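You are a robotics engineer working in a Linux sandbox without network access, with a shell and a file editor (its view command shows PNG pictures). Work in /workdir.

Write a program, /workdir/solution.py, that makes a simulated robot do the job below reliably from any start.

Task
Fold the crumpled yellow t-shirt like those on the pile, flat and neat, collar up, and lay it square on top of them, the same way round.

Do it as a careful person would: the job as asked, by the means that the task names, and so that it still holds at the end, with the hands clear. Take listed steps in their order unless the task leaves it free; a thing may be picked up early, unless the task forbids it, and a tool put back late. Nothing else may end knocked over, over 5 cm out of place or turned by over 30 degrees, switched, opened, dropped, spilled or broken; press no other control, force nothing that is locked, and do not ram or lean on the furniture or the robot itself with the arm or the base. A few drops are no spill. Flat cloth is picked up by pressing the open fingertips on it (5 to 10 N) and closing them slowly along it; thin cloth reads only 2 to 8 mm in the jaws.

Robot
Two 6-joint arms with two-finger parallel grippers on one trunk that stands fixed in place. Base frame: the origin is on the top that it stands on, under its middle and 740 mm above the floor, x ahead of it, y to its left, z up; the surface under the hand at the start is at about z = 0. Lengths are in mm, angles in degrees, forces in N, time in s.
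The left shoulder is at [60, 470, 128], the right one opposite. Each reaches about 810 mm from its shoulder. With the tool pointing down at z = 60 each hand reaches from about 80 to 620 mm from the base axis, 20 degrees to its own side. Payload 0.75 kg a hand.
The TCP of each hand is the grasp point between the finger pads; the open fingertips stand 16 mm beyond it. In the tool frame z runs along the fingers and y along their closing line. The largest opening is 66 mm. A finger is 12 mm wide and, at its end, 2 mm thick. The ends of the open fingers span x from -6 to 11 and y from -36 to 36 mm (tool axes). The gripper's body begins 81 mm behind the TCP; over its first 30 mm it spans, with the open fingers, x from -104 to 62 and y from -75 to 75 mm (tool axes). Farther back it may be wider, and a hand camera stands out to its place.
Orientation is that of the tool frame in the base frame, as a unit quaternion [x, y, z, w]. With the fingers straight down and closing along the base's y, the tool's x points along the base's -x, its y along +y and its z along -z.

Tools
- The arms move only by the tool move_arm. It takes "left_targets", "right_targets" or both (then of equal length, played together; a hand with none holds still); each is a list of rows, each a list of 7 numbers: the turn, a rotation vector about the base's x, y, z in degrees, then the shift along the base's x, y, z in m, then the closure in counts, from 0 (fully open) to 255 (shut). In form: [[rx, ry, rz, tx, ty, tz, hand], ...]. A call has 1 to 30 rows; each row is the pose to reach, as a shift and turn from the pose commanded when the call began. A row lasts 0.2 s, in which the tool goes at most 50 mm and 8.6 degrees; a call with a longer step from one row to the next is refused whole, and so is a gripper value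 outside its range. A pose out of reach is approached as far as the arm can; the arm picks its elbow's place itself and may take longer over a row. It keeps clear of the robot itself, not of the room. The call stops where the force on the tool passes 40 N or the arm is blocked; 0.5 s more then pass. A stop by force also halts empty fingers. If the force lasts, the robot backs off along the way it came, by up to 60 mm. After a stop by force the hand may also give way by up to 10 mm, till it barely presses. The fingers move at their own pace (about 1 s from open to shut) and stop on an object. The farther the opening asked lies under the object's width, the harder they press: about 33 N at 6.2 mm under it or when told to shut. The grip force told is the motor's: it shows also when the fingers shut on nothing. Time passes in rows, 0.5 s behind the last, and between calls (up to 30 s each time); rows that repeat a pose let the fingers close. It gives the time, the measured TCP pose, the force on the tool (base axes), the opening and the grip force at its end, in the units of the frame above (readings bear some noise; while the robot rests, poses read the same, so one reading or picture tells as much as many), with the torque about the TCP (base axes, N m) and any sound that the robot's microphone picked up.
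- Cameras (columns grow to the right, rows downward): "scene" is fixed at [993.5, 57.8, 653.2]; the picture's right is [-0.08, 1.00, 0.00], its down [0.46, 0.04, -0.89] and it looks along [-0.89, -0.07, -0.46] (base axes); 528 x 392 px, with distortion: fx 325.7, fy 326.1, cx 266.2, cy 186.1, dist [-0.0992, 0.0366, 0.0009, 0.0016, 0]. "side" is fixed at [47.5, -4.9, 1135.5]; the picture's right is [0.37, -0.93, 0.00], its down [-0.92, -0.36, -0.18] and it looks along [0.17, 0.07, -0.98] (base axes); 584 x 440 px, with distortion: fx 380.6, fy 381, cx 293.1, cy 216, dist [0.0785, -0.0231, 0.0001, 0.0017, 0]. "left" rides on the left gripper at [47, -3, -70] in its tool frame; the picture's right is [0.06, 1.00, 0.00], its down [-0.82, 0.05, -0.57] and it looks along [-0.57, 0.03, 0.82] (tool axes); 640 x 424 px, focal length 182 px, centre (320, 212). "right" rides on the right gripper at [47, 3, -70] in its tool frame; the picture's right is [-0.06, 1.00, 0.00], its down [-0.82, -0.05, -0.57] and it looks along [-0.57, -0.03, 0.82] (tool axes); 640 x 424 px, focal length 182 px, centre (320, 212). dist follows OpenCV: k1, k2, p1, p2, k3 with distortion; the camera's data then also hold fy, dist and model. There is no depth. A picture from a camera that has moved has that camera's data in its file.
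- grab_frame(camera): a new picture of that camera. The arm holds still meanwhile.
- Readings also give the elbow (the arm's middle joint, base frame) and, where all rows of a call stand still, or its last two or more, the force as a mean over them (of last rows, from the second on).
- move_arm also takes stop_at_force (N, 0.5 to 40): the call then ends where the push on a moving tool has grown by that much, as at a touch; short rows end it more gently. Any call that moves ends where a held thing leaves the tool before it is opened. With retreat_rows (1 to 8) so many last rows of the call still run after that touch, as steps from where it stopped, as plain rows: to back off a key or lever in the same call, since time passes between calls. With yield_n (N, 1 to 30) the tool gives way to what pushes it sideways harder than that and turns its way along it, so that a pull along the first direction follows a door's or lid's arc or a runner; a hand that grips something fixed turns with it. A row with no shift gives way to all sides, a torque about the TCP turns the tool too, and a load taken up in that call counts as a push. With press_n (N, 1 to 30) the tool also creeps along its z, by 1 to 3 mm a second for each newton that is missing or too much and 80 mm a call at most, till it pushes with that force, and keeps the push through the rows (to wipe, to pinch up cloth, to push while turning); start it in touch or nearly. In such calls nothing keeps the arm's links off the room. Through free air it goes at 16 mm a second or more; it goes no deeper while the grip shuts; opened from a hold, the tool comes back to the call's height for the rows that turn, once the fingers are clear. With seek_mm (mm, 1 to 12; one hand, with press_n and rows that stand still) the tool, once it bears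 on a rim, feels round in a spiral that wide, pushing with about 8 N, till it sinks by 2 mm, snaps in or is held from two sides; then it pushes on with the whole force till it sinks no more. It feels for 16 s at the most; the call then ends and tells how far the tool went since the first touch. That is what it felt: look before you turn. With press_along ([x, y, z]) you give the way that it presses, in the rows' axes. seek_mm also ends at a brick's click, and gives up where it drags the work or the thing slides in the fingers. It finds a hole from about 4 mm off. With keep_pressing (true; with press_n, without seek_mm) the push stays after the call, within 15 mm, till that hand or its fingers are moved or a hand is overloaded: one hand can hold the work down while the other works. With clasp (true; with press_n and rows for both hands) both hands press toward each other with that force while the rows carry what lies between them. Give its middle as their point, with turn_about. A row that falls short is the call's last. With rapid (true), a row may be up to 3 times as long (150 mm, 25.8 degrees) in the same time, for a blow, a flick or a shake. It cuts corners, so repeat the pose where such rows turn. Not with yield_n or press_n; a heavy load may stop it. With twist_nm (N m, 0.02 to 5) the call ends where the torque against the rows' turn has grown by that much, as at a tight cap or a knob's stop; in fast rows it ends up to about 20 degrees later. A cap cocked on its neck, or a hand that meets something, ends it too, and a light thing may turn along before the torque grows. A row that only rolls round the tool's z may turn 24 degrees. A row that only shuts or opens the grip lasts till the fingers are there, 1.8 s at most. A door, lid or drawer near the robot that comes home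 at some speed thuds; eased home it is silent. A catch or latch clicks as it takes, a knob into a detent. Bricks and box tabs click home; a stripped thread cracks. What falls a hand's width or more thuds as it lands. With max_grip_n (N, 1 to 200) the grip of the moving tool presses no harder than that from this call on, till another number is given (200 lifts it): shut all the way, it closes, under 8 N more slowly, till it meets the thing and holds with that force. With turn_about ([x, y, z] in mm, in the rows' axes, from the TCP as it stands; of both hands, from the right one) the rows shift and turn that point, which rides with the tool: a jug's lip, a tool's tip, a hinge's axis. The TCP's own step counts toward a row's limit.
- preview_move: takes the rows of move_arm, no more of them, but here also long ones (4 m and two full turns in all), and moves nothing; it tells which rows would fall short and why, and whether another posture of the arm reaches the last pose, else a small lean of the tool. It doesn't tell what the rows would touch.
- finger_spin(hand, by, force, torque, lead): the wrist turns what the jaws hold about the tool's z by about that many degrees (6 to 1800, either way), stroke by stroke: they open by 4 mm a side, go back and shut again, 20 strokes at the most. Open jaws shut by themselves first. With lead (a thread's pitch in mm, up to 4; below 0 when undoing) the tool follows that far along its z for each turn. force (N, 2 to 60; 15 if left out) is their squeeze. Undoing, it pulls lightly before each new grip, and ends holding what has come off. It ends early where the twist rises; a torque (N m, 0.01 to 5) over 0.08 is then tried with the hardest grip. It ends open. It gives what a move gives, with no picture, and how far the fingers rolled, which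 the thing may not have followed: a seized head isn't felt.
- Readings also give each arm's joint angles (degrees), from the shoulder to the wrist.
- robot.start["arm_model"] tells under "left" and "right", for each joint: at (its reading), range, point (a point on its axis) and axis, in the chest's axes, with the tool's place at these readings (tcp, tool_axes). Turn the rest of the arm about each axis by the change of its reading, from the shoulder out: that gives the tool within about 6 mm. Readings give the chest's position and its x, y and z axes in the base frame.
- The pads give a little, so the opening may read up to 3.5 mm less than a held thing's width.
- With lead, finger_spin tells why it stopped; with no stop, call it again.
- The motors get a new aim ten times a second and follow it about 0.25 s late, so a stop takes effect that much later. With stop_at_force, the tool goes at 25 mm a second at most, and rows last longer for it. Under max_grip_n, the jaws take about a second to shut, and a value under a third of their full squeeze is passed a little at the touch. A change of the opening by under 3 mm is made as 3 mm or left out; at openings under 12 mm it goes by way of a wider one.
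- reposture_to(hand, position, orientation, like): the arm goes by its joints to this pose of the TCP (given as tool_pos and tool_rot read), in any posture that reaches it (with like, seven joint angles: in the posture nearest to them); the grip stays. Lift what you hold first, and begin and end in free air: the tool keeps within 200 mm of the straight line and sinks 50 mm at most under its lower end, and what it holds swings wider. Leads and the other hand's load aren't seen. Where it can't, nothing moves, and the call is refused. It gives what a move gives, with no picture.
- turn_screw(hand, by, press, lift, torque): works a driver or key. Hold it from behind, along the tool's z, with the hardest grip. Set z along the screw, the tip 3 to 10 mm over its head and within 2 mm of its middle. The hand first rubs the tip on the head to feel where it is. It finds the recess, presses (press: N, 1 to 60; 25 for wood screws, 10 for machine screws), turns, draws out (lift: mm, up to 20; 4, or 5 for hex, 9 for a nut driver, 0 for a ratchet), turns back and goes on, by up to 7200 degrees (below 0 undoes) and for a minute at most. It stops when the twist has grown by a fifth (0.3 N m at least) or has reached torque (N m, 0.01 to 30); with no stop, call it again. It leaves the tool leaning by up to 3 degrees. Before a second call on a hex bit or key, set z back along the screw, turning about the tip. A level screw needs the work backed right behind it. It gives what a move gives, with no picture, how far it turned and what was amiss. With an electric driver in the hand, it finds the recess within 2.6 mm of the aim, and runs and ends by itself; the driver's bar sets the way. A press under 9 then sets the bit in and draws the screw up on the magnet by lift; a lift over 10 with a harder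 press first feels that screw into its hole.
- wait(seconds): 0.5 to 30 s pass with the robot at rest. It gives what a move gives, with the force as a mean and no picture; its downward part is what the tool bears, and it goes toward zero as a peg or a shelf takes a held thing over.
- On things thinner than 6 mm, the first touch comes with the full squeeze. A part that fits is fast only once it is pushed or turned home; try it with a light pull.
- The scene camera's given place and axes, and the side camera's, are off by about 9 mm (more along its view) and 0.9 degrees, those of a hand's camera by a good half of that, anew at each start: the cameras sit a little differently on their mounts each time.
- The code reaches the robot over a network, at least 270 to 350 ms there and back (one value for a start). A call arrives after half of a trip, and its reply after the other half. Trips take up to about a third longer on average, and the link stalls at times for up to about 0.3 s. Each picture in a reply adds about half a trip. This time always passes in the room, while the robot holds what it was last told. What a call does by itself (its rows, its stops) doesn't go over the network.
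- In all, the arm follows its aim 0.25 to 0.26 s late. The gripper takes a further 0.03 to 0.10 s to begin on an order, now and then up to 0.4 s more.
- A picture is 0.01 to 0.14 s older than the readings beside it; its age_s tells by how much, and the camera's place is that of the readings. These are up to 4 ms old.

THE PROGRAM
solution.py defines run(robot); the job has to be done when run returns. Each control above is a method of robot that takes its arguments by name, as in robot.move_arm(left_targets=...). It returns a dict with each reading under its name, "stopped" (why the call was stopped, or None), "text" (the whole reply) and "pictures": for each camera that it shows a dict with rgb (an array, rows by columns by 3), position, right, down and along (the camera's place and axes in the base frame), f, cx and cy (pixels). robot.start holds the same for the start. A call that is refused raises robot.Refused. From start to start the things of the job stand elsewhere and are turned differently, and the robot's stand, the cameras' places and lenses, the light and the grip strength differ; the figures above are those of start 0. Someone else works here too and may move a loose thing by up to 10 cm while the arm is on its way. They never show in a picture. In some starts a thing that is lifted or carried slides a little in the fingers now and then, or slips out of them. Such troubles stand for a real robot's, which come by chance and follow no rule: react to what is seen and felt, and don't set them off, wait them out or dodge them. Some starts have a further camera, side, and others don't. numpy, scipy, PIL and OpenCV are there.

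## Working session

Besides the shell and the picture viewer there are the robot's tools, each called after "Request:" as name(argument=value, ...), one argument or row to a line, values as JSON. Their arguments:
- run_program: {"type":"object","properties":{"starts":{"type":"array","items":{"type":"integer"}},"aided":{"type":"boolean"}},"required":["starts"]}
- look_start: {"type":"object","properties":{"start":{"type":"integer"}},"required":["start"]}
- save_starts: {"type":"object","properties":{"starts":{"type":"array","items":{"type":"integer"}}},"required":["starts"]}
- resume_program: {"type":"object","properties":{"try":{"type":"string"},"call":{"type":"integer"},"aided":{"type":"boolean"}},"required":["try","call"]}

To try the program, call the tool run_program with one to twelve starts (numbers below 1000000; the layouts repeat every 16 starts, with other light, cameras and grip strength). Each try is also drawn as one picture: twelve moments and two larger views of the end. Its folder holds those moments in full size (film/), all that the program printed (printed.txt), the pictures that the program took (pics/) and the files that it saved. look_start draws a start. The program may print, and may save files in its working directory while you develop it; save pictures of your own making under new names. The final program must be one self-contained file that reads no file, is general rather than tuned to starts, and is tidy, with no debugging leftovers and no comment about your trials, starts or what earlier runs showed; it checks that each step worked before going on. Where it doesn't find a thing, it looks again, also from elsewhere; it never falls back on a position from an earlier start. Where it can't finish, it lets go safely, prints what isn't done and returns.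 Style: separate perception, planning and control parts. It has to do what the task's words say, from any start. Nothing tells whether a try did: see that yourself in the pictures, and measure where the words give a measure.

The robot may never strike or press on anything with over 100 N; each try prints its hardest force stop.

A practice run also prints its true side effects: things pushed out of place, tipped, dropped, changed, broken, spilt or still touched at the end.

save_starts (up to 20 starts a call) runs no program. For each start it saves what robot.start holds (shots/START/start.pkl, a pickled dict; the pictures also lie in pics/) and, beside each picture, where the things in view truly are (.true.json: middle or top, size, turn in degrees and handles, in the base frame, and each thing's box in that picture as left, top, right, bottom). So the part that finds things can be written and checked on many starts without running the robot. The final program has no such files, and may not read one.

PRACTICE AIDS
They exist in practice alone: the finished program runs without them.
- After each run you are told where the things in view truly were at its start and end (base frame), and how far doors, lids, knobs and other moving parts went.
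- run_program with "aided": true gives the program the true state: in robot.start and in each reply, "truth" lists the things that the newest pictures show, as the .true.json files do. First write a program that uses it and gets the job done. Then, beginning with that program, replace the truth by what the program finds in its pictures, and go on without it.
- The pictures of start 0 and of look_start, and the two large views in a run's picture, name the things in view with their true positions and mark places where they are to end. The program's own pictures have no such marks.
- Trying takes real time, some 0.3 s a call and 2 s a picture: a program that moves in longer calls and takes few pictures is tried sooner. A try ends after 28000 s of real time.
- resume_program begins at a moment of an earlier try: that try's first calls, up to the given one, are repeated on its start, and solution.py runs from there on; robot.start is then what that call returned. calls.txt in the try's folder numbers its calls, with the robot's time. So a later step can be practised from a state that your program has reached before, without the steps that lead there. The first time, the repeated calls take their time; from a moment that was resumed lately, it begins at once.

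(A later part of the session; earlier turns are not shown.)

```bash
cd /workdir && cat src/a_head.py src/b_see.py
```

```text
"""Folds the crumpled yellow t-shirt and lays it on the pile of folded ones.

The shirt is hung from a corner, opened out between the two hands and draped flat by its hem. Its
sides are tucked under, and the strip is lifted at its middle and laid, doubled, on the pile.
Every stage is checked in a picture, and a shirt that comes out badly is spread and folded anew.

Lengths are in mm and angles in degrees, in the robot's base frame.
"""

from collections import namedtuple
from contextlib import suppress
from functools import partial
from itertools import permutations, zip_longest

import cv2
import numpy as np
from scipy import ndimage
from scipy.optimize import least_squares
from scipy.spatial.distance import cdist
from scipy.spatial.transform import Rotation

LEFT, RIGHT = "left", "right"
HANDS = (LEFT, RIGHT)
SIDE = {LEFT: 1, RIGHT: -1}


class Setback(Exception):
    """A step did not go as planned."""


def unit(degrees):
    return np.array([np.cos(np.radians(degrees)), np.sin(np.radians(degrees))])


def heading(vector):
    return float(np.degrees(np.arctan2(vector[1], vector[0])))


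def wrap(degrees, period=360):
    return (degrees + period / 2) % period - period / 2


def length(vectors):
    return np.linalg.norm(vectors, axis=-1)


class Frame:
    """A place on the table: v runs along the heading axis, u to the left of it."""

    def __init__(self, origin, axis):
        self.origin, self.axis = np.asarray(origin, float), axis
        self.basis = np.array([unit(axis + 90), unit(axis)])

    def at(self, u, v):
        return self.origin + np.stack(np.broadcast_arrays(u, v), axis=-1) @ self.basis

    def local(self, points):
        return (points - self.origin) @ self.basis.T

    def side(self, hand):
        """Sign of u on a hand's side."""
        return np.sign(self.basis[0, 1]) * SIDE[hand]


# ======================================================================================
# Perception: the table as seen from above
# ======================================================================================

CELL = 2.0
GRID_ORIGIN, GRID_SHAPE = np.array([-100.0, -620.0]), (380, 650)
GRID = GRID_ORIGIN + CELL * np.stack(np.indices(GRID_SHAPE), axis=-1)
BASE_PLATES, PLATE_RADIUS = np.array([[60.0, 470], [60.0, -470]]), 103.0


def disc(radius):
    cells = int(round(radius / CELL))
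    return (np.hypot(*np.ogrid[-cells:cells + 1, -cells:cells + 1]) <= cells + 0.3).astype(np.uint8)


def grown(mask, radius):
    return cv2.dilate(mask.astype(np.uint8), disc(radius)) > 0


def shrunk(mask, radius):
    return cv2.erode(mask.astype(np.uint8), disc(radius)) > 0


def area(mask):
    return mask.sum() * CELL ** 2


def distances(mask):
    """How far each cell is from a mask."""
    return CELL * ndimage.distance_transform_edt(~mask)


def largest(mask):
    labels, _ = ndimage.label(mask)
    return labels == 1 + np.argmax(np.bincount(labels.ravel(), minlength=2)[1:])


def filled(points):
    """Mask of the cells inside the convex hull of some points."""
    mask = np.zeros(GRID_SHAPE, np.uint8)
    if len(points):
        cells = np.round((np.asarray(points) - GRID_ORIGIN) / CELL).astype(np.int32)
        cv2.fillConvexPoly(mask, cv2.convexHull(cells[:, ::-1].copy()), 1)
    return mask > 0


def sample(image, points):
    """Values of a top view at points of the table."""
    cells = (np.asarray(points)[..., :2] - GRID_ORIGIN) / CELL
    return ndimage.map_coordinates(image, np.moveaxis(cells, -1, 0), output=float, order=1, mode="nearest")


def outline(mask):
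    """Evenly spaced points round a mask."""
    contours, _ = cv2.findContours(mask.astype(np.uint8), cv2.RETR_EXTERNAL, cv2.CHAIN_APPROX_NONE)
    points = GRID_ORIGIN + CELL * max(contours, key=len)[:, 0, ::-1]
    points = ndimage.gaussian_filter1d(points, 1.0, axis=0, mode="wrap")
    closed = np.r_[points, points[:1]]
    along = np.r_[0, np.cumsum(length(np.diff(closed, axis=0)))]
    return np.transpose([np.interp(np.arange(0, along[-1], CELL), along, column) for column in closed.T])


class Photo:
    """A picture, with a correction (turn, shift) of its camera's stated mounting."""

    def __init__(self, picture):
        self.data = picture
        self.correction = np.zeros(6)

    def position(self):
        return np.asarray(self.data["position"]) + self.correction[3:]

    def project(self, points, correction):
        data = self.data
        axes = Rotation.from_rotvec(correction[:3], degrees=True).apply([data["right"], data["down"], data["along"]])
        seen = (points - np.asarray(data["position"]) - correction[3:]) @ axes.T
        x, y = np.moveaxis(seen[..., :2] / np.maximum(seen[..., 2:], 1.0), -1, 0)
        k1, k2, p1, p2, k3 = data.get("dist", np.zeros(5))
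        r2 = np.minimum(x * x + y * y, 1.5)
        gain = 1 + r2 * (k1 + r2 * (k2 + r2 * k3))
        x, y = x * gain + 2 * p1 * x * y + p2 * (r2 + 2 * x * x), y * gain + p1 * (r2 + 2 * y * y) + 2 * p2 * x * y
        return np.stack([data["cx"] + data["f"] * x, data["cy"] + data.get("fy", data["f"]) * y], axis=-1)

    def laid_out(self, height):
        """The picture laid out on a level plane; black where the camera does not look."""
        pixels = self.project(np.dstack([GRID, np.full(GRID_SHAPE, height)]), self.correction).astype(np.float32)
        return cv2.remap(self.data["rgb"], pixels[..., 0], pixels[..., 1], cv2.INTER_LINEAR).astype(np.float32)

    def calibrate(self):
        """Corrects a fixed camera's mounting until the arms' octagonal base plates appear where they are."""
        marks = np.array([[*centre + (50, -50 * np.sign(centre[1])), 4.0] for centre in BASE_PLATES])
        for reach, step in ((40, 2.0), (5, 0.5)):
            brightness = self.laid_out(4.0).mean(axis=2)
            shifts = [plate_shift(brightness, centre, reach, step) for centre in BASE_PLATES]
            found = [index for index, shift in enumerate(shifts) if shift is not None]
            if not found:
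                return
            pixels = self.project(np.array([marks[index] + (*shifts[index], 0) for index in found]), self.correction)
            self.correction = least_squares(
                lambda trial: np.r_[3 * (self.project(marks[found], trial) - pixels).ravel(),
                                    trial / (0.55, 0.55, 0.55, 5, 5, 9)], self.correction).x


def plate_shift(brightness, centre, reach, step):
    """How far from its place a dark base plate appears, or None if too little of it shows."""
    sides = np.array([unit(-np.sign(centre[1]) * angle) for angle in (0, 45, 90, 135)])
    normals = np.repeat(sides, 12, axis=0)
    offsets = np.tile(np.linspace(-33, 33, 12), len(sides))[:, None]
    edge = centre + PLATE_RADIUS * normals + offsets * (normals[:, ::-1] * (1, -1))
    span = np.arange(-reach, reach + step, step)
    shifts = np.stack(np.meshgrid(span, span), axis=-1).reshape(-1, 1, 2)
    outer, inner = (sample(brightness, edge + shifts + gap * normals) for gap in (2.5, -2.5))
    contrast = np.clip((outer - inner) / (outer + inner + 1), -0.1, 0.6) * (inner > 12)
    best = np.argmax(contrast.sum(axis=1))
    clear_sides = (contrast[best].reshape(len(sides), -1) > 0.1).sum(axis=1) >= 4
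    return shifts[best, 0] if clear_sides.sum() >= 2 else None


class TopView:
    """Colours of a photo laid out at a height, measured against the table's so that the light does not matter."""

    TABLE_MIDDLE = filled([(180, -140), (610, -140), (610, 520), (180, 520)])

    def __init__(self, photo, height):
        self.rgb = photo.laid_out(height)
        self.seen = shrunk(self.rgb.sum(axis=2) > 0, 4)
        logs = np.log(cv2.GaussianBlur(self.rgb, (0, 0), 0.7) + 4)
        features = np.dstack([logs[..., 0] - logs[..., 1], logs[..., 2] - logs[..., 1], logs[..., 1]])
        table = features[self.seen & self.TABLE_MIDDLE]
        if not len(table):
            raise Setback("the table is not in view")
        table = table[(table[:, 1] > np.percentile(table[:, 1], 75) - 0.3)
                      & (table[:, 2] > np.percentile(table[:, 2], 75) - 0.6)]
        red, blue, self.light = np.moveaxis(features - np.median(table, axis=0), -1, 0)
        seed = self.seen & (blue < -0.5) & (red < -0.26 * blue) & (red > -0.15)
        self.yellow = self.seen & grown(shrunk(seed, 2), 6) & (blue < -0.33) & (red < 0.06 - 0.3 * blue)
        self.wood = self.seen & (np.abs(red) < 0.08) & (np.abs(blue) < 0.13)
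        self.red = self.seen & (red > 0.3) & (red > -0.7 * blue)
        self.blue = self.seen & (red < -0.22) & (blue > 0.05) & (self.light > -0.5)
        self.green = self.seen & (red < -0.08) & (blue < 0.02) & (self.light < -0.25)
        self.dark = self.seen & (self.light < -0.4) & (blue > 0.0) & (red < 0.1) & ~self.blue

    def fabric(self, colour):
        """The plain fabric of the largest shirt of a colour."""
        return getattr(self, colour) & largest(grown(shrunk(getattr(self, colour), 2), 12))

    def garment(self, colour):
        """That shirt with its print."""
        fabric = self.fabric(colour)
        cool = shrunk(self.blue | self.green, 2) & filled(GRID[fabric])
        printed = grown(cool | shrunk(self.red, 2) & grown(cool, 50), 10) & shrunk(filled(GRID[fabric]), 2)
        return largest(ndimage.binary_fill_holes(shrunk(grown(fabric | printed, 2), 2)))


class Room:
    """What the hands must keep off: the wall behind the table and the things that stand on the table."""

    WALL_HEIGHT, THING_HEIGHT = 240.0, 100.0

    def __init__(self, view=None):
        self.obstacles = []
        if view is None:
            return
        x = GRID[..., 0]
        table = filled(GRID[largest(shrunk(view.wood & (view.light > -0.7), 6))])
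        shades = np.median(view.light[:, table.any(axis=0)], axis=1)
        wall = x[np.argmin(np.gradient(shades) * (x[:, 0] > x[table].max() - 50)), 0]
        things = table & ~view.wood & ~view.dark & ~grown(view.garment("yellow"), 14) & ~grown(view.garment("red"), 30)
        things = grown(shrunk(things & (x > PLATE_RADIUS + BASE_PLATES[0, 0]), 16), 16)
        self.obstacles = [(distances(mask), height)
                          for mask, height in ((x > wall, self.WALL_HEIGHT), (things, self.THING_HEIGHT)) if mask.any()]

    def distance(self, points):
        """How far points are from the nearest obstacle."""
        nearest = np.full(points.shape[:-1], np.inf)
        for aside, height in self.obstacles:
            nearest = np.minimum(nearest, np.hypot(sample(aside, points), np.maximum(points[..., 2] - height, 0)))
        return nearest
```

```bash
cd /workdir && cat src/c_shape.py
```

```text
# ======================================================================================
# Perception: shirts
# ======================================================================================

# The shirt's pattern: u runs across from its middle line, v along from its hem.
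HALF_WIDTH, SHIRT_LENGTH, COLLAR_PEAK = 156.0, 424.0, 50.0


def neckline(u):
    """How far the pattern's top edge lies beyond the collar's two peaks."""
    return np.where(np.abs(u) < COLLAR_PEAK, 12 * ((u / COLLAR_PEAK) ** 2 - 1), -0.55 * (np.abs(u) - COLLAR_PEAK))


class Spot:
    """A place on the cloth's edge, the heading into the cloth, and the share of a disc round it that is cloth."""

    def __init__(self, place, inward, share=0.5):
        self.place, self.inward, self.share = np.asarray(place, float), inward, share

    def inset(self, depth):
        return self.place + depth * unit(self.inward)


class Shirt:
    """A shirt's shape in a top view."""

    CORNER_RADIUS = 32

    def __init__(self, view, colour):
        self.view, self.mask = view, view.garment(colour)
        if area(self.mask) < 8000:
            raise Setback(f"the {colour} shirt is not in view")
        self.points, self.border = GRID[self.mask], outline(self.mask)

    def corner_at(self, place):
        near = self.points[length(self.points - place) < self.CORNER_RADIUS]
        return Spot(place, heading(near.mean(axis=0) - place), len(near) / disc(self.CORNER_RADIUS).sum())

    def corners(self):
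        """The tips of the outline."""
        kernel = disc(self.CORNER_RADIUS).astype(np.float32)
        share = sample(cv2.filter2D(self.mask.astype(np.float32), -1, kernel / kernel.sum()), self.border)
        tips = (share == ndimage.minimum_filter1d(share, 31, mode="wrap")) & (share < max(0.42, share.min() + 0.02))
        return [self.corner_at(place) for place in self.border[tips]]

    def cut(self, frame, axis, where):
        local = frame.local(self.points)
        line = local[np.abs(local[:, 1 - axis] - where) <= 4, axis]
        if len(line) < 6:
            raise Setback("the shirt is not where it was laid")
        return np.percentile(line, [0.5, 99.5]) + (-1, 1)

    def sides(self, frame, v):
        """Least and greatest u of the cloth at a v."""
        return self.cut(frame, 0, v)

    def ends(self, frame, u):
        """Least and greatest v of the cloth at a u."""
        return self.cut(frame, 1, u)

    def squared(self, frame, first, last):
        """The frame set along the middle of the cloth's sides over a stretch of v, and on its near end."""
        places = np.linspace(first, last, 12)
        for _ in range(2):
            slope, offset = np.polyfit(places, [self.sides(frame, v).mean() for v in places], 1)
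            frame = Frame(frame.at(offset, 0), frame.axis + np.degrees(np.arctan(slope)))
        return Frame(frame.at(0, np.median([self.ends(frame, u)[0] for u in range(-45, 46, 15)])), frame.axis)

    def collar_heading(self):
        """Heading from the print's blue band past its green mountain to the collar; None if they do not show."""
        band = largest(shrunk(self.view.blue & self.mask, 2))
        if area(band) < 300:
            return None
        points, mountain = GRID[band], self.view.green & self.mask & grown(band, 40)
        across = np.linalg.eigh(np.cov(points.T))[1][:, 0]
        ahead = GRID[mountain if mountain.any() else self.mask].mean(axis=0) - points.mean(axis=0)
        return heading(across * np.sign(across @ ahead))

    def shows_print(self):
        return area(shrunk((self.view.red | self.view.blue | self.view.green) & shrunk(self.mask, 6), 2)) > 600

    def neck(self, frame, side=0):
        """Where the neckline fits the cloth's far end: midway between the collar's peaks, or the peak on one side."""
        border, places = frame.local(self.border), np.arange(-170.0, 171, 2)
        border = border[border[:, 1] > border[:, 1].max() - 110]
        far = np.array([border[np.abs(border[:, 0] - u) < 1.5, 1].max(initial=-999) for u in places])
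        fits = []
        for middle in places[np.abs(places) < 50]:
            near = np.abs(places - middle - 54 * side) <= (44 if side else 72)
            u = places[near] - middle
            for slope in np.linspace(-0.3, 0.3, 21):
                rest = far[near] - neckline(u) - slope * (u - side * COLLAR_PEAK)
                level = np.median(rest)
                fits.append((np.minimum(np.abs(rest - level), 8).mean(), middle + side * COLLAR_PEAK, level))
        misfit, u, v = min(fits)
        if misfit > 3.4:
            raise Setback("the collar does not show at the shirt's far end")
        return np.array([u, v])

    def is_hem(self, first, second):
        """Whether the edge between two points, the first on the left, is straight and has a row of stitches."""
        half = length(first - second) / 2
        frame = Frame((first + second) / 2, heading(first - second) - 90)
        across, depths = np.linspace(30 - half, half - 30, 40), np.arange(-30.0, 70)
        across = across[sample(grown(self.view.dark, 8).astype(np.float32), frame.at(across, 5)) < 0.5]
        cloth = sample(self.mask.astype(np.float32), frame.at(across[:, None], depths)) > 0.5
        if len(across) < 20 or cloth[:, 50:].mean() < 0.95 or cloth[:, :10].mean() > 0.05:
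            return False
        edge = depths[np.argmax(cloth, axis=1)]
        smooth = np.polyval(np.polyfit(across, edge, 2), across)
        shades = sample(self.view.light, frame.at(across[:, None], smooth[:, None] + np.arange(4, 31)))
        shades = np.median(shades, axis=0)
        stitches = max(min(shades[:row - 2].max(), shades[row + 5:].max()) - shades[row] for row in range(5, 13))
        return np.percentile(np.abs(edge - smooth), 95) < 3.5 and stitches > 0.02

    def hem(self):
        """The two corners of the hem, or None."""
        pairs = [(first, second) for first, second in permutations(self.corners(), 2)
                 if 278 < length(first.place - second.place) < 335 and self.is_hem(first.place, second.place)]
        return min(pairs, key=lambda pair: pair[0].share + pair[1].share, default=None)

    def far_corners(self, frame):
        local = frame.local(self.points)
        far = local[:, 1] > local[:, 1].max() - 110
        return [self.corner_at(self.points[far][np.argmax(local[far] @ (side, 1))]) for side in (-1, 1)]

    def rolled_hem(self, frame):
        """The far corners of a shirt draped from the frame's origin, if it ends straight and body-wide; or None."""
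        if frame.local(self.points)[:, 1].max() < 265:
            return None
        sides = np.array([self.sides(frame, v) for v in (150, 200, 250)])
        if np.abs(np.ptp(sides, axis=1) - 2 * HALF_WIDTH + 4).max() > 28:
            return None
        ends = [self.ends(frame, sides.mean() + u)[1] for u in (-100, 0, 100)]
        return self.far_corners(frame) if min(ends) > 265 and np.ptp(ends) < 45 else None


class Packet:
    """A folded shirt on the pile: its frame lies in its middle and points to its collar."""

    def __init__(self, shirt, top):
        self.shirt, self.top = shirt, top
        axis = shirt.collar_heading()
        if axis is None:
            raise Setback("the print does not show on top of the pile")
        frame = Frame(shirt.points.mean(axis=0), axis)
        reach = 0.3 * np.ptp(frame.local(shirt.points)[:, 1])
        frame = shirt.squared(frame, -reach, reach)
        low, high = np.percentile(frame.local(shirt.points), [0.2, 99.8], axis=0)
        self.frame, self.size = Frame(frame.at(*(low + high) / 2), frame.axis), high - low + CELL

    def covers(self, place, margin):
        return bool(np.all(np.abs(self.frame.local(place)) < self.size / 2 + margin))


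def top_of_pile(overview, closeup, colour):
    """The packet of a colour, from a fixed camera that shows some of it and a hand's camera right above it.

    The hand's camera is turned, and the packet raised, until the fabric's edges agree in both pictures."""
    far, near = TopView(overview, 0.0), TopView(closeup, 0.0).fabric(colour)
    edge = far.fabric(colour)
    edge = GRID[grown(edge, 2) & ~shrunk(edge, 2) & shrunk(far.seen, 8)]
    if area(near) < 8000 or not len(edge):
        raise Setback(f"the {colour} shirt does not show on the pile")
    outside = cv2.GaussianBlur(distances(near) - distances(~near), (0, 0), 1)
    eye, lens = overview.position(), closeup.position()

    def misfit(guess):
        points = eye + (np.c_[edge, np.zeros(len(edge))] - eye) * (1 - guess[3] / eye[2])
        rays = Rotation.from_rotvec(guess[:3], degrees=True).inv().apply(points - lens)
        return np.r_[sample(outside, lens - rays * lens[2] / rays[:, 2:]), guess[:3]]

    fit = least_squares(misfit, np.zeros(4), x_scale=(1, 1, 1, 10))
    fit = least_squares(misfit, fit.x, x_scale=(1, 1, 1, 10), loss="soft_l1", f_scale=2)
    if np.median(np.abs(fit.fun)) > 4:
        raise Setback(f"the two pictures of the {colour} shirt do not agree")
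    closeup.correction[:3] = fit.x[:3]
    # The outline lies about half a folded shirt's thickness under the top.
    return Packet(Shirt(TopView(closeup, fit.x[3] + 4), colour), top=fit.x[3] + 14)


class Eyes:
    """Takes the pictures. A fixed camera is calibrated by its first one."""

    def __init__(self, robot):
        self.robot = robot
        self.fixed = [name for name in ("side", "scene") if name in robot.start["pictures"]]
        self.corrections = {}

    def photo(self, name):
        photo = Photo(self.robot.grab_frame(camera=name)["pictures"][name])
        if name in self.corrections:
            photo.correction = self.corrections[name]
        elif name in self.fixed:
            photo.calibrate()
            self.corrections[name] = photo.correction
        return photo

    def search(self, colour, height):
        """The first photo that shows a shirt of a colour, and the shirt in it."""
        for name in (*self.fixed, *HANDS):
            try:
                photo = self.photo(name)
                return photo, Shirt(TopView(photo, height), colour)
            except Setback:
                continue
        raise Setback(f"no camera shows the {colour} shirt")

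    def shirt(self, height=4.0):
        return self.search("yellow", height)[1]
```

```bash
cd /workdir && cat src/d_arm.py src/e_plan.py
```

```text
# ======================================================================================
# Planning: how the arms can stand
# ======================================================================================
# A hand's state is (x, y, z, yaw, lean x, lean y, opening): the place of its fingertips, the
# heading across which they close, and how far and which way they are swung out of the vertical.

PLACE, YAW, LEAN, OPENING = slice(0, 3), 3, slice(4, 6), 6
SHOULDER = {LEFT: np.array([60.0, 470, 128]), RIGHT: np.array([60.0, -470, 128])}
UPPER_ARM, FOREARM, WRIST_TO_TCP, WRIST_REACH = 306.0, 300.0, 200.0, 586.0
TIP, OPEN, POST_RADIUS = 16.0, 66.0, 18.0
# Balls (x, y, z, radius) that cover a gripper, in its tool frame.
HAND_BALLS = np.array([[0, 0, -12, 22], [0, 0, -55, 36], [0, 42, -100, 38], [0, -42, -100, 38],
                       [-68, 0, -95, 40], [30, 0, -95, 36], [0, 0, -150, 42], [0, 0, -200, 45.0]])
BALL_RADII = np.r_[HAND_BALLS[:, 3], [38.0] * 6]
MARGIN = 20.0
LEAN_CHANGES = np.array([(x, y) for x in range(-90, 91, 5) for y in range(-90, 91, 5) if np.hypot(x, y) <= 90])


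def bearing(hand, point):
    """Heading from a hand's shoulder to a point."""
    return heading(np.asarray(point)[:2] - SHOULDER[hand][:2])


def tip_offset(axes, opening):
    """From the TCP to the middle of the fingertips, at the height of their lowest edge."""
    offset = TIP * axes[..., 2] + 2.5 * axes[..., 0]
    offset[..., 2] -= 8.5 * np.abs(axes[..., 2, 0]) + opening / 2 * np.abs(axes[..., 2, 1])
    return offset


class Stances:
    """Poses of one arm for a number of hand states."""

    def __init__(self, hand, states):
        self.states = states = np.atleast_2d(states)
        swing = Rotation.from_rotvec(np.c_[states[:, 5], -states[:, 4], np.zeros(len(states))], degrees=True)
        self.rotation = swing * Rotation.from_euler("ZY", np.c_[states[:, YAW], [180] * len(states)], degrees=True)
        axes = self.rotation.as_matrix()
        fingers = axes[..., 2]
        self.tcp = states[:, PLACE] - tip_offset(axes, states[:, OPENING])
        wrist = self.tcp - WRIST_TO_TCP * fingers - SHOULDER[hand]
        span, out = length(wrist), length(wrist[:, :2])
        stoop = np.arctan2(out, wrist[:, 2]) - np.arccos(
            np.clip((UPPER_ARM ** 2 + span ** 2 - FOREARM ** 2) / (2 * UPPER_ARM * span), -1, 1))
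        ahead = wrist[:, :2] / out[:, None]
        elbow = UPPER_ARM * np.c_[ahead * np.sin(stoop)[:, None], np.cos(stoop)]
        forearm = (wrist - elbow) / FOREARM
        under = np.c_[ahead * forearm[:, 2:], -(ahead * forearm[:, :2]).sum(1)]
        self.reachable = ((span <= WRIST_REACH) & (out > 90) & (stoop < np.radians(78))
                          & ((fingers * forearm).sum(1) > np.cos(np.radians(118))) & ((fingers * under).sum(1) > 0.08))
        gripper = self.tcp[:, None] + np.einsum("nij,bj->nbi", axes, HAND_BALLS[:, :3])
        self.balls = np.concatenate([gripper, SHOULDER[hand] + np.linspace(elbow, wrist, 6, False, axis=1)], axis=1)

    def clear(self, room):
        """Which of them keep off the table and the room, and in front of the camera post."""
        from_post = np.hypot(np.maximum(self.balls[..., 0], 0), self.balls[..., 1])
        return (((from_post - BALL_RADII).min(1) > POST_RADIUS + MARGIN)
                & ((room.distance(self.balls) - BALL_RADII).min(1) > MARGIN)
                & ((self.balls[:, 1:, 2] - BALL_RADII[1:]).min(1) > 6))


def gaps(first, second):
    """Least gap between two arms, for each pairing of their sets of balls."""
    distances = cdist(first.reshape(-1, 3), second.reshape(-1, 3)).reshape(*first.shape[:2], *second.shape[:2])
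    return (distances - BALL_RADII[:, None, None] - BALL_RADII).min(axis=(1, 3))


def cheapest(offers, resting, room):
    """Of the offered {hand: (states, costs)}, the cheapest that the arms can take together."""
    balls = {hand: Stances(hand, state).balls for hand, state in resting.items()}
    costs, states = {hand: np.zeros(1) for hand in resting}, {}
    for hand, (offered, cost) in offers.items():
        stances = Stances(hand, offered)
        good = np.nonzero(stances.reachable & stances.clear(room))[0]
        if not len(good):
            raise Setback(f"the {hand} hand cannot reach {np.round(offered[0, PLACE])}")
        good = good[np.argsort(cost[good])]
        balls[hand], costs[hand], states[hand] = stances.balls[good], cost[good], offered[good]
    for count in (1, 40, 200):
        total = costs[LEFT][:count, None] + costs[RIGHT][:count]
        total[gaps(balls[LEFT][:count], balls[RIGHT][:count]) < MARGIN] = np.inf
        if np.isfinite(total.min()):
            best = dict(zip(HANDS, np.unravel_index(np.argmin(total), total.shape)))
            return {hand: states[hand][best[hand]] for hand in offers}
    raise Setback("the hands would get in each other's way")


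def leaning(wanted, before, resting, room):
    """The wanted states, leaned as far as reach and clearance demand."""
    offers = {}
    for hand, state in wanted.items():
        states = np.tile(state, (len(LEAN_CHANGES), 1))
        states[:, LEAN] += LEAN_CHANGES
        offers[hand] = states, length(LEAN_CHANGES) ** 2 + 3 * length(states[:, LEAN] - before[hand][LEAN])
    return cheapest(offers, resting, room)


def pinch_offers(hand, point, closing, opening, strictness):
    """States in which both fingertips touch down at a point, closing near a heading, with their costs."""
    yaws, tilts = np.meshgrid(bearing(hand, point) + np.arange(-120, 121, 6), np.arange(-28, 45, 4))
    yaws, tilts = yaws.ravel(), tilts.ravel()
    states = np.c_[np.tile(point, (len(yaws), 1)), yaws, tilts[:, None] * unit(yaws).T, [opening] * len(yaws)]
    return states, (strictness * wrap(yaws + 90 - closing, 180) ** 2 + tilts ** 2
                    + 0.12 * (yaws - bearing(hand, point)) ** 2)


# ======================================================================================
# Planning: where to take the shirt and how to move it
# ======================================================================================

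class Goal:
    """A waypoint of one hand's fingertips; what is left out stays as it is."""

    def __init__(self, place=(None,) * 3, yaw=None, lean=(None,) * 2, opening=None, rows=1):
        self.values = [*place, yaw, *lean, opening]
        self.rows = rows

    def after(self, state):
        return np.array([old if new is None else new for old, new in zip(state, self.values)], float)


# A pinch: how far inside the edge, how wide, how far under the surface it aims, the least thickness that
# it should catch, how much its direction matters, and how much farther in it is tried the next time.
Pinch = namedtuple("Pinch", "inset opening depth least strictness creep")
HEAP_PINCH = Pinch(inset=8, opening=30, depth=3, least=0.7, strictness=1.0, creep=10)
CORNER_PINCH = Pinch(inset=12, opening=34, depth=3, least=0.7, strictness=0.6, creep=10)
PILE_PINCH = Pinch(inset=30, opening=30, depth=-8, least=0.7, strictness=0.3, creep=8)
HEM_PINCH = Pinch(inset=0, opening=34, depth=5, least=0.7, strictness=0.2, creep=6)
FOLD_PINCH = Pinch(inset=20, opening=44, depth=5, least=2.6, strictness=2.0, creep=0)
CREASE_PINCH = Pinch(inset=29, opening=66, depth=6, least=5.2, strictness=2.0, creep=0)

# A drape: the hands end on the frame's origin, coming from so far along it, with so much cloth hanging.
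Drape = namedtuple("Drape", "frame travel hang landing")
OPENING_DRAPE = Drape(Frame((495, 115), 180), travel=337, hang=338, landing=14)

PARK = {LEFT: (300, 540, 220), RIGHT: (300, -540, 220)}
TABLE_MIDDLE = np.array([320.0, 100])
STRETCH, TUCK_LEAN, FLARE = 18.0, 25.0, 19.0


def flat_drape(pile):
    """The drape that lays the shirt out for folding: beside the pile, its collar away from the robot."""
    bed = Frame((115, np.clip(pile.shirt.points[:, 1].max() + HALF_WIDTH + 35, 20, 110)), 13)
    return Drape(bed, travel=400, hang=410, landing=8)


def lookout_path(place):
    """To where the right hand's camera looks down on a place."""
    return [Goal((place[0] + 15, place[1], 340), 0, (-15, 0), OPEN)]


def corners_to_hang_by(shirt, turn_over):
    """Sharp corners on the left come first; those on the right turn the shirt over."""
    if turn_over:
        return sorted(shirt.corners(), key=lambda corner: corner.place[1])
    return sorted(shirt.corners(), key=lambda corner: corner.share + 0.0012 * length(corner.place - SHOULDER[LEFT][:2]))


def corners_to_change_to(shirt, holds):
    """(hand, corner) for the corners that hung lowest, those far from the other hand's hold first."""
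    depths = {corner: OPENING_DRAPE.frame.local(corner.place)[1] for corner in shirt.corners()}
    least = max(130, max(depths.values()) - 45)
    changes = [(hand, corner) for hand in HANDS for corner in depths if depths[corner] > least]
    return sorted(changes, key=lambda change: -length(change[1].place - holds[RIGHT if change[0] == LEFT else LEFT]))


def hem_spots(hem):
    """Where each hand takes the hem."""
    left, right = sorted(hem, key=lambda corner: -corner.place[1])
    inward = heading(left.place - right.place) - 90
    inward += 180 * (unit(inward) @ (unit(left.inward) + unit(right.inward)) < 0)
    return {LEFT: Spot(left.inset(16), inward), RIGHT: Spot(right.inset(16), inward)}


def hanging_paths(start):
    """The left hand lets the shirt hang free, then lays it in a line across the table."""
    top = np.array([370, -10, 570])
    rise = [Goal(start + (0, 0, 20)), Goal((*(0.6 * start + 0.4 * top)[:2], 280), bearing(LEFT, start), (0, 0)),
            Goal(top, bearing(LEFT, top))]
    return rise, [Goal((370, -15, 510)), Goal((350, 260, 280), -45), Goal((335, 480, 80)), Goal((330, 540, 25))]


def draping_paths(drape, states, span, yaws=None):
    """Both hands raise the cloth between them, then lower it while they move away from where it lands."""
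    frame, top = drape.frame, drape.hang + 55
    left, right = states[LEFT][:2], states[RIGHT][:2]
    turn = wrap(frame.axis + 90 - heading(left - right), 180)
    halfway = Frame(((left + right) / 2 + frame.at(0, drape.travel)) / 2, frame.axis - turn / 2)
    rise, fall = {}, {}
    for hand in HANDS:
        u = frame.side(hand) * span / 2
        yaw = yaws[hand] if yaws else 0.8 * bearing(hand, frame.at(u, drape.travel / 2))
        rise[hand] = [Goal((*halfway.at(0.96 * u, 0), 0.68 * top), (yaw + states[hand][YAW]) / 2, (0, 0)),
                      Goal((*frame.at(u, drape.travel), top), yaw)]
        fall[hand] = [Goal((*frame.at(u, share * drape.travel), height))
                      for share, height in ((1, drape.hang + 15), (0.8, 0.9 * drape.hang), (0.12, 60), (0, drape.landing))]
    return rise, fall


def flat_frame(shirt, bed):
    """The frame of a shirt that lies flat: from the middle of its hem to that of its collar."""
    frame = shirt.squared(bed, 30, 120)
    hem, neck = frame.at(shirt.sides(frame, 45).mean(), 0), bed.at(*shirt.neck(bed))
    if length(neck - hem) < SHIRT_LENGTH - 50 or abs(np.ptp(shirt.sides(frame, 100)) - 2 * HALF_WIDTH) > 35:
        raise Setback("the shirt does not lie flat")
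    return Frame(hem, heading(neck - hem))


def fold_line(shirt, frame, side, half_width, first):
    """For tucking one side under: the spots that the hands take, where they end, and the way to the middle."""
    far, near = np.sort(side * shirt.sides(frame, 45))
    beyond = HALF_WIDTH if first else half_width + 3
    at_hem = side * ((near - HALF_WIDTH) + (far + beyond)) / 2 + side * half_width
    at_shoulder = shirt.neck(frame, side)[0] + side * (half_width - COLLAR_PEAK)
    hem = frame.at(at_hem, shirt.ends(frame, at_hem)[0])
    shoulder = frame.at(at_shoulder, shirt.ends(frame, at_shoulder)[1])
    start = 0 if first else shirt.ends(frame, -50 * side)[0]
    if not first:
        at_shoulder = side * max(side * at_shoulder, np.min(side * shirt.sides(frame, 340)) + 2 * half_width + 3)
    line = Frame(frame.at(at_hem, start), heading(frame.at(at_shoulder, SHIRT_LENGTH) - frame.at(at_hem, 0)))
    reach = SHIRT_LENGTH + neckline(half_width) + STRETCH
    spots = {RIGHT: Spot(hem, line.axis), LEFT: Spot(shoulder, line.axis + 180)}
    ends = {RIGHT: line.at(0, FOLD_PINCH.inset), LEFT: line.at(0, reach - FOLD_PINCH.inset)}
    return spots, ends, -side * line.basis[0]


def tucking_paths(ends, inward, states):
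    """The fold line is lifted until the flap hangs, then brought back low, so that the flap is left underneath."""
    lift, lay = {}, {}
    for hand, end in ends.items():
        lift[hand] = [Goal((*end + inset * inward, height)) for inset, height in ((25, 55), (100, 125), (185, 165))]
        lay[hand] = [Goal((*end + inset * inward, height), lean=states[hand][LEAN] + share * TUCK_LEAN * inward)
                     for inset, height, share in ((190, 118, 0), (135, 108, 0), (95, 44, 0.5), (36, 38, 1), (0, 8, 1))]
    return lift, lay


def strip_faults(shirt, frame, pile):
    """What is amiss with the shirt once both sides are tucked under."""
    neck = shirt.neck(frame)
    sides = np.array([shirt.sides(frame, v) for v in np.linspace(25, neck[1] - 50, 12)])
    return [fault for fault, found in (
        ("the strip is not as wide as it should be", abs(np.median(np.ptp(sides, axis=1)) + FLARE - pile.size[0]) > 22),
        ("the strip's sides are not straight", np.abs(sides - np.median(sides, axis=0)).max() > 16),
        ("the collar is not in the strip's middle", abs(neck[0]) > 18)) if found]


def crease_spots(shirt, frame, pile):
    """Where the hands take the strip, so that the part with the collar is as long as the pile."""
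    v = shirt.neck(frame)[1] - pile.size[1] - 4
    right, left = shirt.sides(frame, v)
    return {LEFT: Spot(frame.at(left, v), frame.axis - 90), RIGHT: Spot(frame.at(right, v), frame.axis + 90)}


def stacking_paths(frame, states, pile):
    """The strip is lifted until it hangs double, then laid on the pile from the collar's end on."""
    lift, lay = {}, {}
    span, crease = length(states[LEFT][:2] - states[RIGHT][:2]), -pile.size[1] / 2
    for hand in HANDS:
        above = [(*pile.frame.at(SIDE[hand] * span / 2, crease + v), pile.top + height)
                 for v, height in ((280, 240), (270, 195), (210, 180), (40, 42), (21, 20))]
        lift[hand] = [Goal((None, None, 240)), Goal(above[0], states[hand][YAW] + wrap(pile.frame.axis - frame.axis))]
        lay[hand] = [Goal(place) for place in above[1:]]
    return lift, lay


def packet_faults(packet, pile):
    """What is amiss with the folded shirt on the pile."""
    shirt, frame = packet.shirt, packet.frame
    bounds = np.percentile(pile.frame.local(shirt.points), [0.2, 99.8], axis=0)
    return [fault for fault, found in (
        ("the shirt is not the pile's size", np.abs(packet.size - pile.size - 6).max() > 23),
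        ("the shirt's edges are off the pile's", np.abs(np.abs(bounds) - pile.size / 2 - 3).max() > 22),
        ("the shirt lies askew", abs(wrap(frame.axis - pile.frame.axis)) > 8),
        ("the shirt is not square", area(shirt.mask) < 0.85 * np.prod(packet.size)),
        ("the collar is not in the middle", abs(shirt.neck(frame)[0]) > 18)) if found]


def lowering_paths(places):
    """Whatever hangs from the hands is carried to the middle of the table and lowered there."""
    shift = TABLE_MIDDLE - np.mean(list(places.values()), axis=0)[:2]
    return {hand: [Goal((None, None, max(place[2], 420))), Goal((*place[:2] + shift, None)), Goal((None, None, 50))]
            for hand, place in places.items()}
```

```bash
cd /workdir && cat src/f_ctl.py src/g_job.py
```

```text
# ======================================================================================
# Control: the hands
# ======================================================================================

ROW_SHIFT, ROW_TURN, MAX_ROWS = 49.0, 8.4, 30


def rows_along(route, pace, least):
    """Evenly timed rows along a route of {hand: state}, none longer than the pace allows."""
    states = {hand: np.array([stop[hand] for stop in route]) for hand in route[0]}
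    effort = np.zeros(len(route) - 1)
    for hand in states:
        stances = Stances(hand, states[hand])
        turns = np.degrees((stances.rotation[1:] * stances.rotation[:-1].inv()).magnitude())
        effort = np.max([effort, length(np.diff(stances.tcp, axis=0)) / ROW_SHIFT, turns / ROW_TURN], axis=0)
    effort = np.r_[0, np.cumsum(effort / pace + 1e-6)]
    count = max(least, int(np.ceil(1.02 * effort[-1])))
    return [{hand: np.array([np.interp(done, effort, column) for column in states[hand].T]) for hand in states}
            for done in np.linspace(0, effort[-1], count + 1)[1:]]


class Hands:
    """Moves the two hands along fingertip paths.

    It keeps each hand's wanted state and its commanded one, which leans as far as the arm needs."""

    def __init__(self, robot):
        self.robot, self.reply, self.room = robot, robot.start, Room()
        self.wanted, self.state = {}, {}
        for hand in HANDS:
            self.adopt_reading(hand, 0.0 if self.reply[f"{hand}_finger_force"] > 5 else min(OPEN, self.width(hand)))

    def width(self, hand):
        return self.reply[f"{hand}_gripper_width"]

    def holds(self, hand):
        return self.state[hand][OPENING] == 0 and self.width(hand) > 0.7

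    def place(self, hand):
        """Where the fingertips were told to be."""
        return self.state[hand][PLACE].copy()

    def span(self):
        return length(self.place(LEFT)[:2] - self.place(RIGHT)[:2])

    def lag(self, hand):
        """How far the hand stands off its command."""
        return np.array(self.reply[f"{hand}_tool_pos"]) - Stances(hand, self.state[hand]).tcp[0]

    def others(self, hands):
        return {hand: self.state[hand] for hand in HANDS if hand not in hands}

    def adopt_reading(self, hand, opening):
        position = np.array(self.reply[f"{hand}_tool_pos"])
        axes = Rotation.from_quat(self.reply[f"{hand}_tool_rot"]).as_matrix()
        lean = heading([-axes[2, 2], length(axes[:2, 2])]) * unit(heading(axes[:, 2]))
        closing = Rotation.from_rotvec([-lean[1], lean[0], 0], degrees=True).apply(axes[:, 1])
        ahead = bearing(hand, position)
        yaw = ahead + wrap(heading(closing) - 90 - ahead)
        self.wanted[hand] = self.state[hand] = np.r_[position + tip_offset(axes, opening), yaw, lean, opening]

    def move(self, paths, pace=1.0):
        """Plays {hand: [Goal, ...]} together; raises Setback if a hand is stopped or falls short."""
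        rows, wanted = self.plan(paths, pace)
        for first in range(0, len(rows), MAX_ROWS):
            self.play(rows[first:first + MAX_ROWS], rapid=pace > 1)
        self.wanted.update(wanted)

    def carry(self, paths, pace=1.0):
        """A move at whose end its hands must still hold the shirt."""
        self.move(paths, pace)
        for hand in paths:
            if not self.holds(hand):
                raise Setback(f"the shirt slipped from the {hand} hand")

    def plan(self, paths, pace):
        """Rows of {hand: state}, and the states wanted at the end."""
        wanted, now = ({hand: states[hand] for hand in paths} for states in (self.wanted, self.state))
        rows = []
        for goals in zip_longest(*paths.values(), fillvalue=Goal()):
            ends = {hand: goal.after(wanted[hand]) for hand, goal in zip(paths, goals)}
            parts = 1 + int(max(length(ends[hand][PLACE] - wanted[hand][PLACE]) for hand in paths) / 60)
            route = [now]
            for share in np.arange(1, parts + 1) / parts:
                between = {hand: wanted[hand] + share * (ends[hand] - wanted[hand]) for hand in paths}
                route.append(leaning(between, route[-1], self.others(paths), self.room))
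            rows += rows_along(route, pace, max(goal.rows for goal in goals))
            wanted, now = ends, route[-1]
        return rows, wanted

    def play(self, rows, rapid):
        arguments = {"rapid": True} if rapid else {}
        for hand in rows[0]:
            start, stances = Stances(hand, self.state[hand]), Stances(hand, [row[hand] for row in rows])
            arguments[f"{hand}_targets"] = np.c_[
                (stances.rotation * start.rotation[0].inv()).as_rotvec(degrees=True), (stances.tcp - start.tcp) / 1000,
                np.clip(255 * (1 - stances.states[:, OPENING] / OPEN), 0, 255)].tolist()
        try:
            self.reply = self.robot.move_arm(**arguments)
        except self.robot.Refused as refusal:
            raise Setback(f"a move was refused: {refusal}")
        self.state.update(rows[-1])
        self.wanted.update(rows[-1])
        astray = [hand for hand in rows[0] if length(self.lag(hand)) > 45]
        if self.reply["stopped"] or astray:
            for hand in rows[0]:
                self.adopt_reading(hand, self.state[hand][OPENING])
            raise Setback(self.reply["stopped"] or f"the {astray[0]} hand fell short")

    def pinch_states(self, spots, pinch, floor):
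        return cheapest({hand: pinch_offers(hand, np.r_[spot.inset(pinch.inset), floor + 25], spot.inward + 90,
                                            pinch.opening, pinch.strictness) for hand, spot in spots.items()},
                        self.others(spots), self.room)

    def reaches(self, hand, spot, pinch, floor=0.0):
        try:
            return bool(self.pinch_states({hand: spot}, pinch, floor))
        except Setback:
            return False

    def pinch(self, spots, pinch, floor=0.0):
        """Presses the open fingertips on the cloth and closes them; tries again, firmer, where they catch too little."""
        for attempt in range(3):
            states = self.pinch_states(spots, pinch, floor)
            approach = {}
            for hand, state in states.items():
                if attempt:
                    approach[hand] = [Goal(opening=pinch.opening), Goal((*state[:2], floor + 26), state[YAW], state[LEAN])]
                else:
                    approach[hand] = [Goal((None, None, max(self.place(hand)[2], floor + 85))),
                                      Goal((*state[:2], floor + 85), state[YAW], state[LEAN], pinch.opening),
                                      Goal((None, None, floor + 22), rows=2)]
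            self.move(approach, pace=2)
            aims = {hand: state[:2] - 0.8 * np.clip(self.lag(hand)[:2], -8, 8) for hand, state in states.items()}
            self.move({hand: [Goal((*aim, floor - pinch.depth), rows=2), Goal(), Goal(opening=0), Goal((*aim, floor + 15))]
                       for hand, aim in aims.items()})
            spots = {hand: spot for hand, spot in spots.items()
                     if self.width(hand) <= pinch.least and not (attempt and self.holds(hand))}
            if not spots:
                return
            pinch = pinch._replace(inset=pinch.inset + pinch.creep, opening=min(OPEN, pinch.opening + 10),
                                   depth=pinch.depth + 4)
        raise Setback("the fingers did not catch the cloth")

    def release(self, hands=HANDS, opening=34):
        self.move({hand: [Goal(opening=opening), Goal(self.place(hand) + (0, 0, 55))] for hand in hands})

    def park(self, hands=HANDS):
        """Raises the hands, opens them and takes them out of the cameras' way."""
        paths = {}
        for hand in hands:
            place = self.place(hand)
            place[:2] += 0.15 * (PARK[hand][:2] - place[:2])
            paths[hand] = [Goal((*place[:2], max(place[2], 150))), Goal(PARK[hand], 0, (0, 0), OPEN)]
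        self.move(paths, pace=1.8)

    def put_down(self):
        """Lays down whatever the hands hold and clears the table of them, as far as they can be moved."""
        holding = {hand: self.place(hand) for hand in HANDS if self.holds(hand)}
        steps = [partial(self.park, [hand]) for hand in HANDS if hand not in holding]
        if holding:
            steps += [partial(self.move, lowering_paths(holding), 1.5), partial(self.release, holding)]
        shut = [hand for hand in HANDS if self.state[hand][OPENING] == 0 and hand not in holding]
        for step in [partial(self.release, shut)] * bool(shut) + steps + [self.park]:
            with suppress(Setback):
                step()


# ======================================================================================
# Control: the job
# ======================================================================================

STRICT_ATTEMPTS, LENIENT_ATTEMPTS = 4, 2


class Job:
    def __init__(self, robot):
        self.eyes, self.hands = Eyes(robot), Hands(robot)
        self.pile = None
        self.face_down = False

    def carry_out(self):
        """Folds and stacks the shirt, anew if it comes out badly; returns what is amiss in the end."""
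        self.hands.park()
        self.hands.room = Room(self.eyes.shirt().view)
        faults = []
        for attempt in range(STRICT_ATTEMPTS + LENIENT_ATTEMPTS):
            strict = attempt < STRICT_ATTEMPTS
            try:
                faults = self.fold_and_stack(strict)
                if not faults or not strict:
                    break
            except Setback as setback:
                faults = ["the shirt is not folded and stacked", str(setback)]
                self.hands.put_down()
        return faults

    def fold_and_stack(self, strict):
        self.pile = self.pile or self.view_pile("red")
        shirt, frame = self.spread()
        for side in (-1, 1):
            shirt = self.tuck(shirt, frame, side, first=side < 0)
        frame = shirt.squared(frame, 40, 370)
        faults = strip_faults(shirt, frame, self.pile)
        if faults and strict:
            raise Setback(faults[0])
        self.pile = self.view_pile("red")
        self.stack(shirt, frame)
        return packet_faults(self.view_pile("yellow"), self.pile)

    def view_pile(self, colour):
        """The packet on top of the pile, looked at from afar and from right above."""
        overview, shirt = self.eyes.search(colour, self.pile.top if self.pile else 0.0)
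        place = shirt.points.mean(axis=0)
        for tries_left in (1, 0):
            self.hands.move({RIGHT: lookout_path(place)}, pace=1.5)
            closeup = self.eyes.photo(RIGHT)
            self.hands.park([RIGHT])
            try:
                return top_of_pile(overview, closeup, colour)
            except Setback:
                if not tries_left:
                    raise
            overview, place = self.eyes.search(colour, 0.0)[0], place - (0, 40)

    def spread(self):
        """Brings the shirt flat and face up beside the pile; returns it with its frame."""
        drape, shirt = flat_drape(self.pile), self.eyes.shirt()
        hem = None if self.face_down else shirt.hem()
        for tries_left in (2, 1, 0):
            self.drape_by_hem(hem or self.open_out(shirt), drape)
            shirt = self.eyes.shirt()
            self.face_down = not shirt.shows_print()
            try:
                if self.face_down:
                    raise Setback("the shirt lies face down")
                return shirt, flat_frame(shirt, drape.frame)
            except Setback:
                if not tries_left:
                    raise
            hem = None if self.face_down else shirt.far_corners(Frame(drape.frame.origin, drape.frame.axis + 180))

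    def open_out(self, shirt):
        """Opens the shirt between the hands, changing corners until its hem shows; returns the hem's corners."""
        self.take_both_ends(shirt)
        for changes_left in (3, 2, 1, 0):
            self.drape(OPENING_DRAPE, min(self.hands.span() + 5, 480))
            shirt = self.eyes.shirt()
            hem = shirt.hem() or shirt.rolled_hem(OPENING_DRAPE.frame)
            if hem:
                self.hands.release()
                return hem
            changes = corners_to_change_to(shirt, {hand: self.hands.place(hand)[:2] for hand in HANDS})
            changes = [change for change in changes if self.hands.reaches(*change, CORNER_PINCH)]
            if not changes or not changes_left:
                raise Setback("the shirt's hem does not show")
            hand, corner = changes[0]
            self.hands.release([hand])
            self.hands.pinch({hand: corner}, CORNER_PINCH)

    def take_both_ends(self, shirt):
        """The left hand hangs the shirt and lays it in a line; the right one takes the end that hung lowest."""
        corners = corners_to_hang_by(shirt, self.face_down)
        for _ in range(3):
            if self.pile.covers(shirt.points.mean(axis=0), margin=30):
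                corners = corners_to_hang_by(self.eyes.shirt(self.pile.top + 20), False)
            if not self.take_corner(LEFT, corners):
                self.take_corner(RIGHT, corners)
                raise Setback("the shirt lay out of the left hand's reach")
            rise, fall = hanging_paths(self.hands.place(LEFT))
            self.hands.carry({LEFT: rise}, pace=1.6)
            self.hands.carry({LEFT: fall}, pace=1.2)
            shirt, hold = self.eyes.shirt(), self.hands.place(LEFT)[:2]
            corners = sorted(shirt.corners(), key=lambda corner: -length(corner.place - hold))
            for corner in corners:
                if length(corner.place - hold) > 400 and self.hands.reaches(RIGHT, corner, CORNER_PINCH):
                    self.hands.pinch({RIGHT: corner}, CORNER_PINCH)
                    return
            self.hands.release([LEFT])
        raise Setback("the shirt does not hang out to its length")

    def take_corner(self, hand, corners):
        """Pinches the first of the corners that the hand reaches, on the pile or clear of it; False if there is none."""
        for corner in corners:
            if self.pile.covers(corner.inset(PILE_PINCH.inset), margin=-8):
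                pinch, floor = PILE_PINCH, self.pile.top
            elif self.pile.covers(corner.inset(HEAP_PINCH.inset), margin=30):
                continue
            else:
                pinch, floor = HEAP_PINCH, 0.0
            if self.hands.reaches(hand, corner, pinch, floor):
                self.hands.pinch({hand: corner}, pinch, floor)
                return True
        return False

    def drape(self, drape, span, yaws=None):
        rise, fall = draping_paths(drape, self.hands.wanted, span, yaws)
        self.hands.carry(rise, pace=1.4)
        self.hands.carry(fall)

    def drape_by_hem(self, hem, drape):
        spots = hem_spots(hem)
        self.hands.pinch(spots, HEM_PINCH)
        turn = wrap(drape.frame.axis + 90 - heading(spots[LEFT].place - spots[RIGHT].place))
        self.drape(drape, self.hands.span() - 10, {hand: self.hands.wanted[hand][YAW] + turn for hand in HANDS})
        self.hands.release()
        self.hands.park()

    def tuck(self, shirt, frame, side, first):
        """Tucks one side of the shirt under it; returns the shirt as it lies then."""
        spots, ends, inward = fold_line(shirt, frame, side, (self.pile.size[0] - FLARE) / 2, first)
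        self.hands.pinch(spots, FOLD_PINCH)
        for paths in tucking_paths(ends, inward, self.hands.wanted):
            self.hands.carry(paths)
        self.hands.release(opening=26)
        self.hands.park()
        return self.eyes.shirt(7.0)

    def stack(self, shirt, frame):
        self.hands.pinch(crease_spots(shirt, frame, self.pile), CREASE_PINCH)
        for paths in stacking_paths(frame, self.hands.wanted, self.pile):
            self.hands.carry(paths)
        self.hands.release(opening=30)
        self.hands.park()


def run(robot):
    job = Job(robot)
    try:
        faults = job.carry_out()
    except Exception as error:
        job.hands.put_down()
        faults = ["the shirt is not folded and stacked", str(error)]
    print("Not done: " + "; ".join(faults) if faults else "The shirt lies folded on the pile.")
```

```bash
cd /workdir && cat dev/spy.py dev/m1.py dev/build.py dev/ed.py
```

```text
"""Runs dev/sol.py with logging; variants are set by the caller."""
import sys; sys.path.insert(0, '/workdir/dev')
import sol, traceback
from sol import *
from wrap import *
R = [None]
def after(owner, name, tell):
    f = getattr(owner, name)
    def g(*a, **k):
        try: r = f(*a, **k)
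        except Setback as e: log('SETBACK in', name, ':', e); raise
        except Exception: log('ERROR in', name, traceback.format_exc()); raise
        tell(r, *a, **k); return r
    setattr(owner, name, g)
def looked(r, eyes, height=4.0):
    name = sys._getframe(2).f_code.co_name; draw(R[0], r.view.rgb, name, [], [c.place for c in r.corners()]); log('LOOK', name, 'area', int(area(r.mask)//100))
after(sol.Eyes, 'shirt', looked)
after(sol.Hands, 'pinch', lambda r, H, spots, p, floor=0: [log('PINCH', h, s.inset(p.inset), tuple(p), 'dev', round(wrap(H.state[h][YAW]-s.inward, 180)), 'lean', H.state[h][LEAN], 'held', H.width(h), 'at', H.place(h)+H.lag(h)) for h, s in spots.items()])
after(sol, 'flat_frame', lambda fr, s, bed: log('FLAT', fr.origin, round(fr.axis), 'W', s.sides(fr, 20), s.sides(fr, 100), 'neck', s.neck(fr), 'u', fr.local(s.points).min(0), fr.local(s.points).max(0)))
after(sol, 'fold_line', lambda r, s, fr, side, F, first: log('FOLD', side, round(F), 'spots', *[fr.local(r[0][h].place) for h in HANDS[::-1]], 'ends', *[fr.local(r[1][h]) for h in HANDS[::-1]]))
after(sol, 'strip_faults', lambda r, s, fr, pile: log('STRIP', fr.origin, round(fr.axis), *[s.sides(fr, v) for v in (25, 100, 200, 300, 370)], 'neck', s.neck(fr), r))
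after(sol, 'packet_faults', lambda r, p, pile: log('RESULT', pile.frame.local(p.frame.origin), round(p.frame.axis-pile.frame.axis), p.size, round(area(p.shirt.mask)/np.prod(p.size), 2), 'neck', p.shirt.neck(p.frame), 'rise', round(p.top-pile.top), r))
def piled(p, o, c, colour):
    log('PILE', colour, p.frame.origin, round(p.frame.axis, 1), p.size, round(p.top))
    if colour == 'yellow': draw(R[0], p.shirt.view.rgb, 'pile', [p.shirt.border])
after(sol, 'top_of_pile', piled)
after(sol.Job, 'fold_and_stack', lambda r, *a: log('ATTEMPT', r))
after(sol.Job, 'carry_out', lambda r, *a: log('END', r))
def before(owner, name, do):
    f = getattr(owner, name)
    def g(*a, **k): do(*a, **k); return f(*a, **k)
    setattr(owner, name, g)
def limit(seconds):
    def check(*a, **k):
        if R[0].t > seconds: raise RuntimeError('out of time')
    before(sol.Job, 'drape', check); before(sol.Job, 'take_both_ends', check)
def run(robot):
    R[0] = Logged(robot); sol.run(R[0])
import sys; sys.path.insert(0, '/workdir/dev')
from spy import *
limit(200)
import glob, sys
out = sys.argv[1] if len(sys.argv) > 1 else '/workdir/dev/sol.py'
open(out, 'w').write(''.join(open(f).read() for f in sorted(glob.glob('/workdir/src/[a-z]_*.py'))))
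def sub(f,a,b):
    f='/workdir/'+f; s=open(f).read(); assert s.count(a)==1,(f,a,s.count(a)); open(f,'w').write(s.replace(a,b))
```

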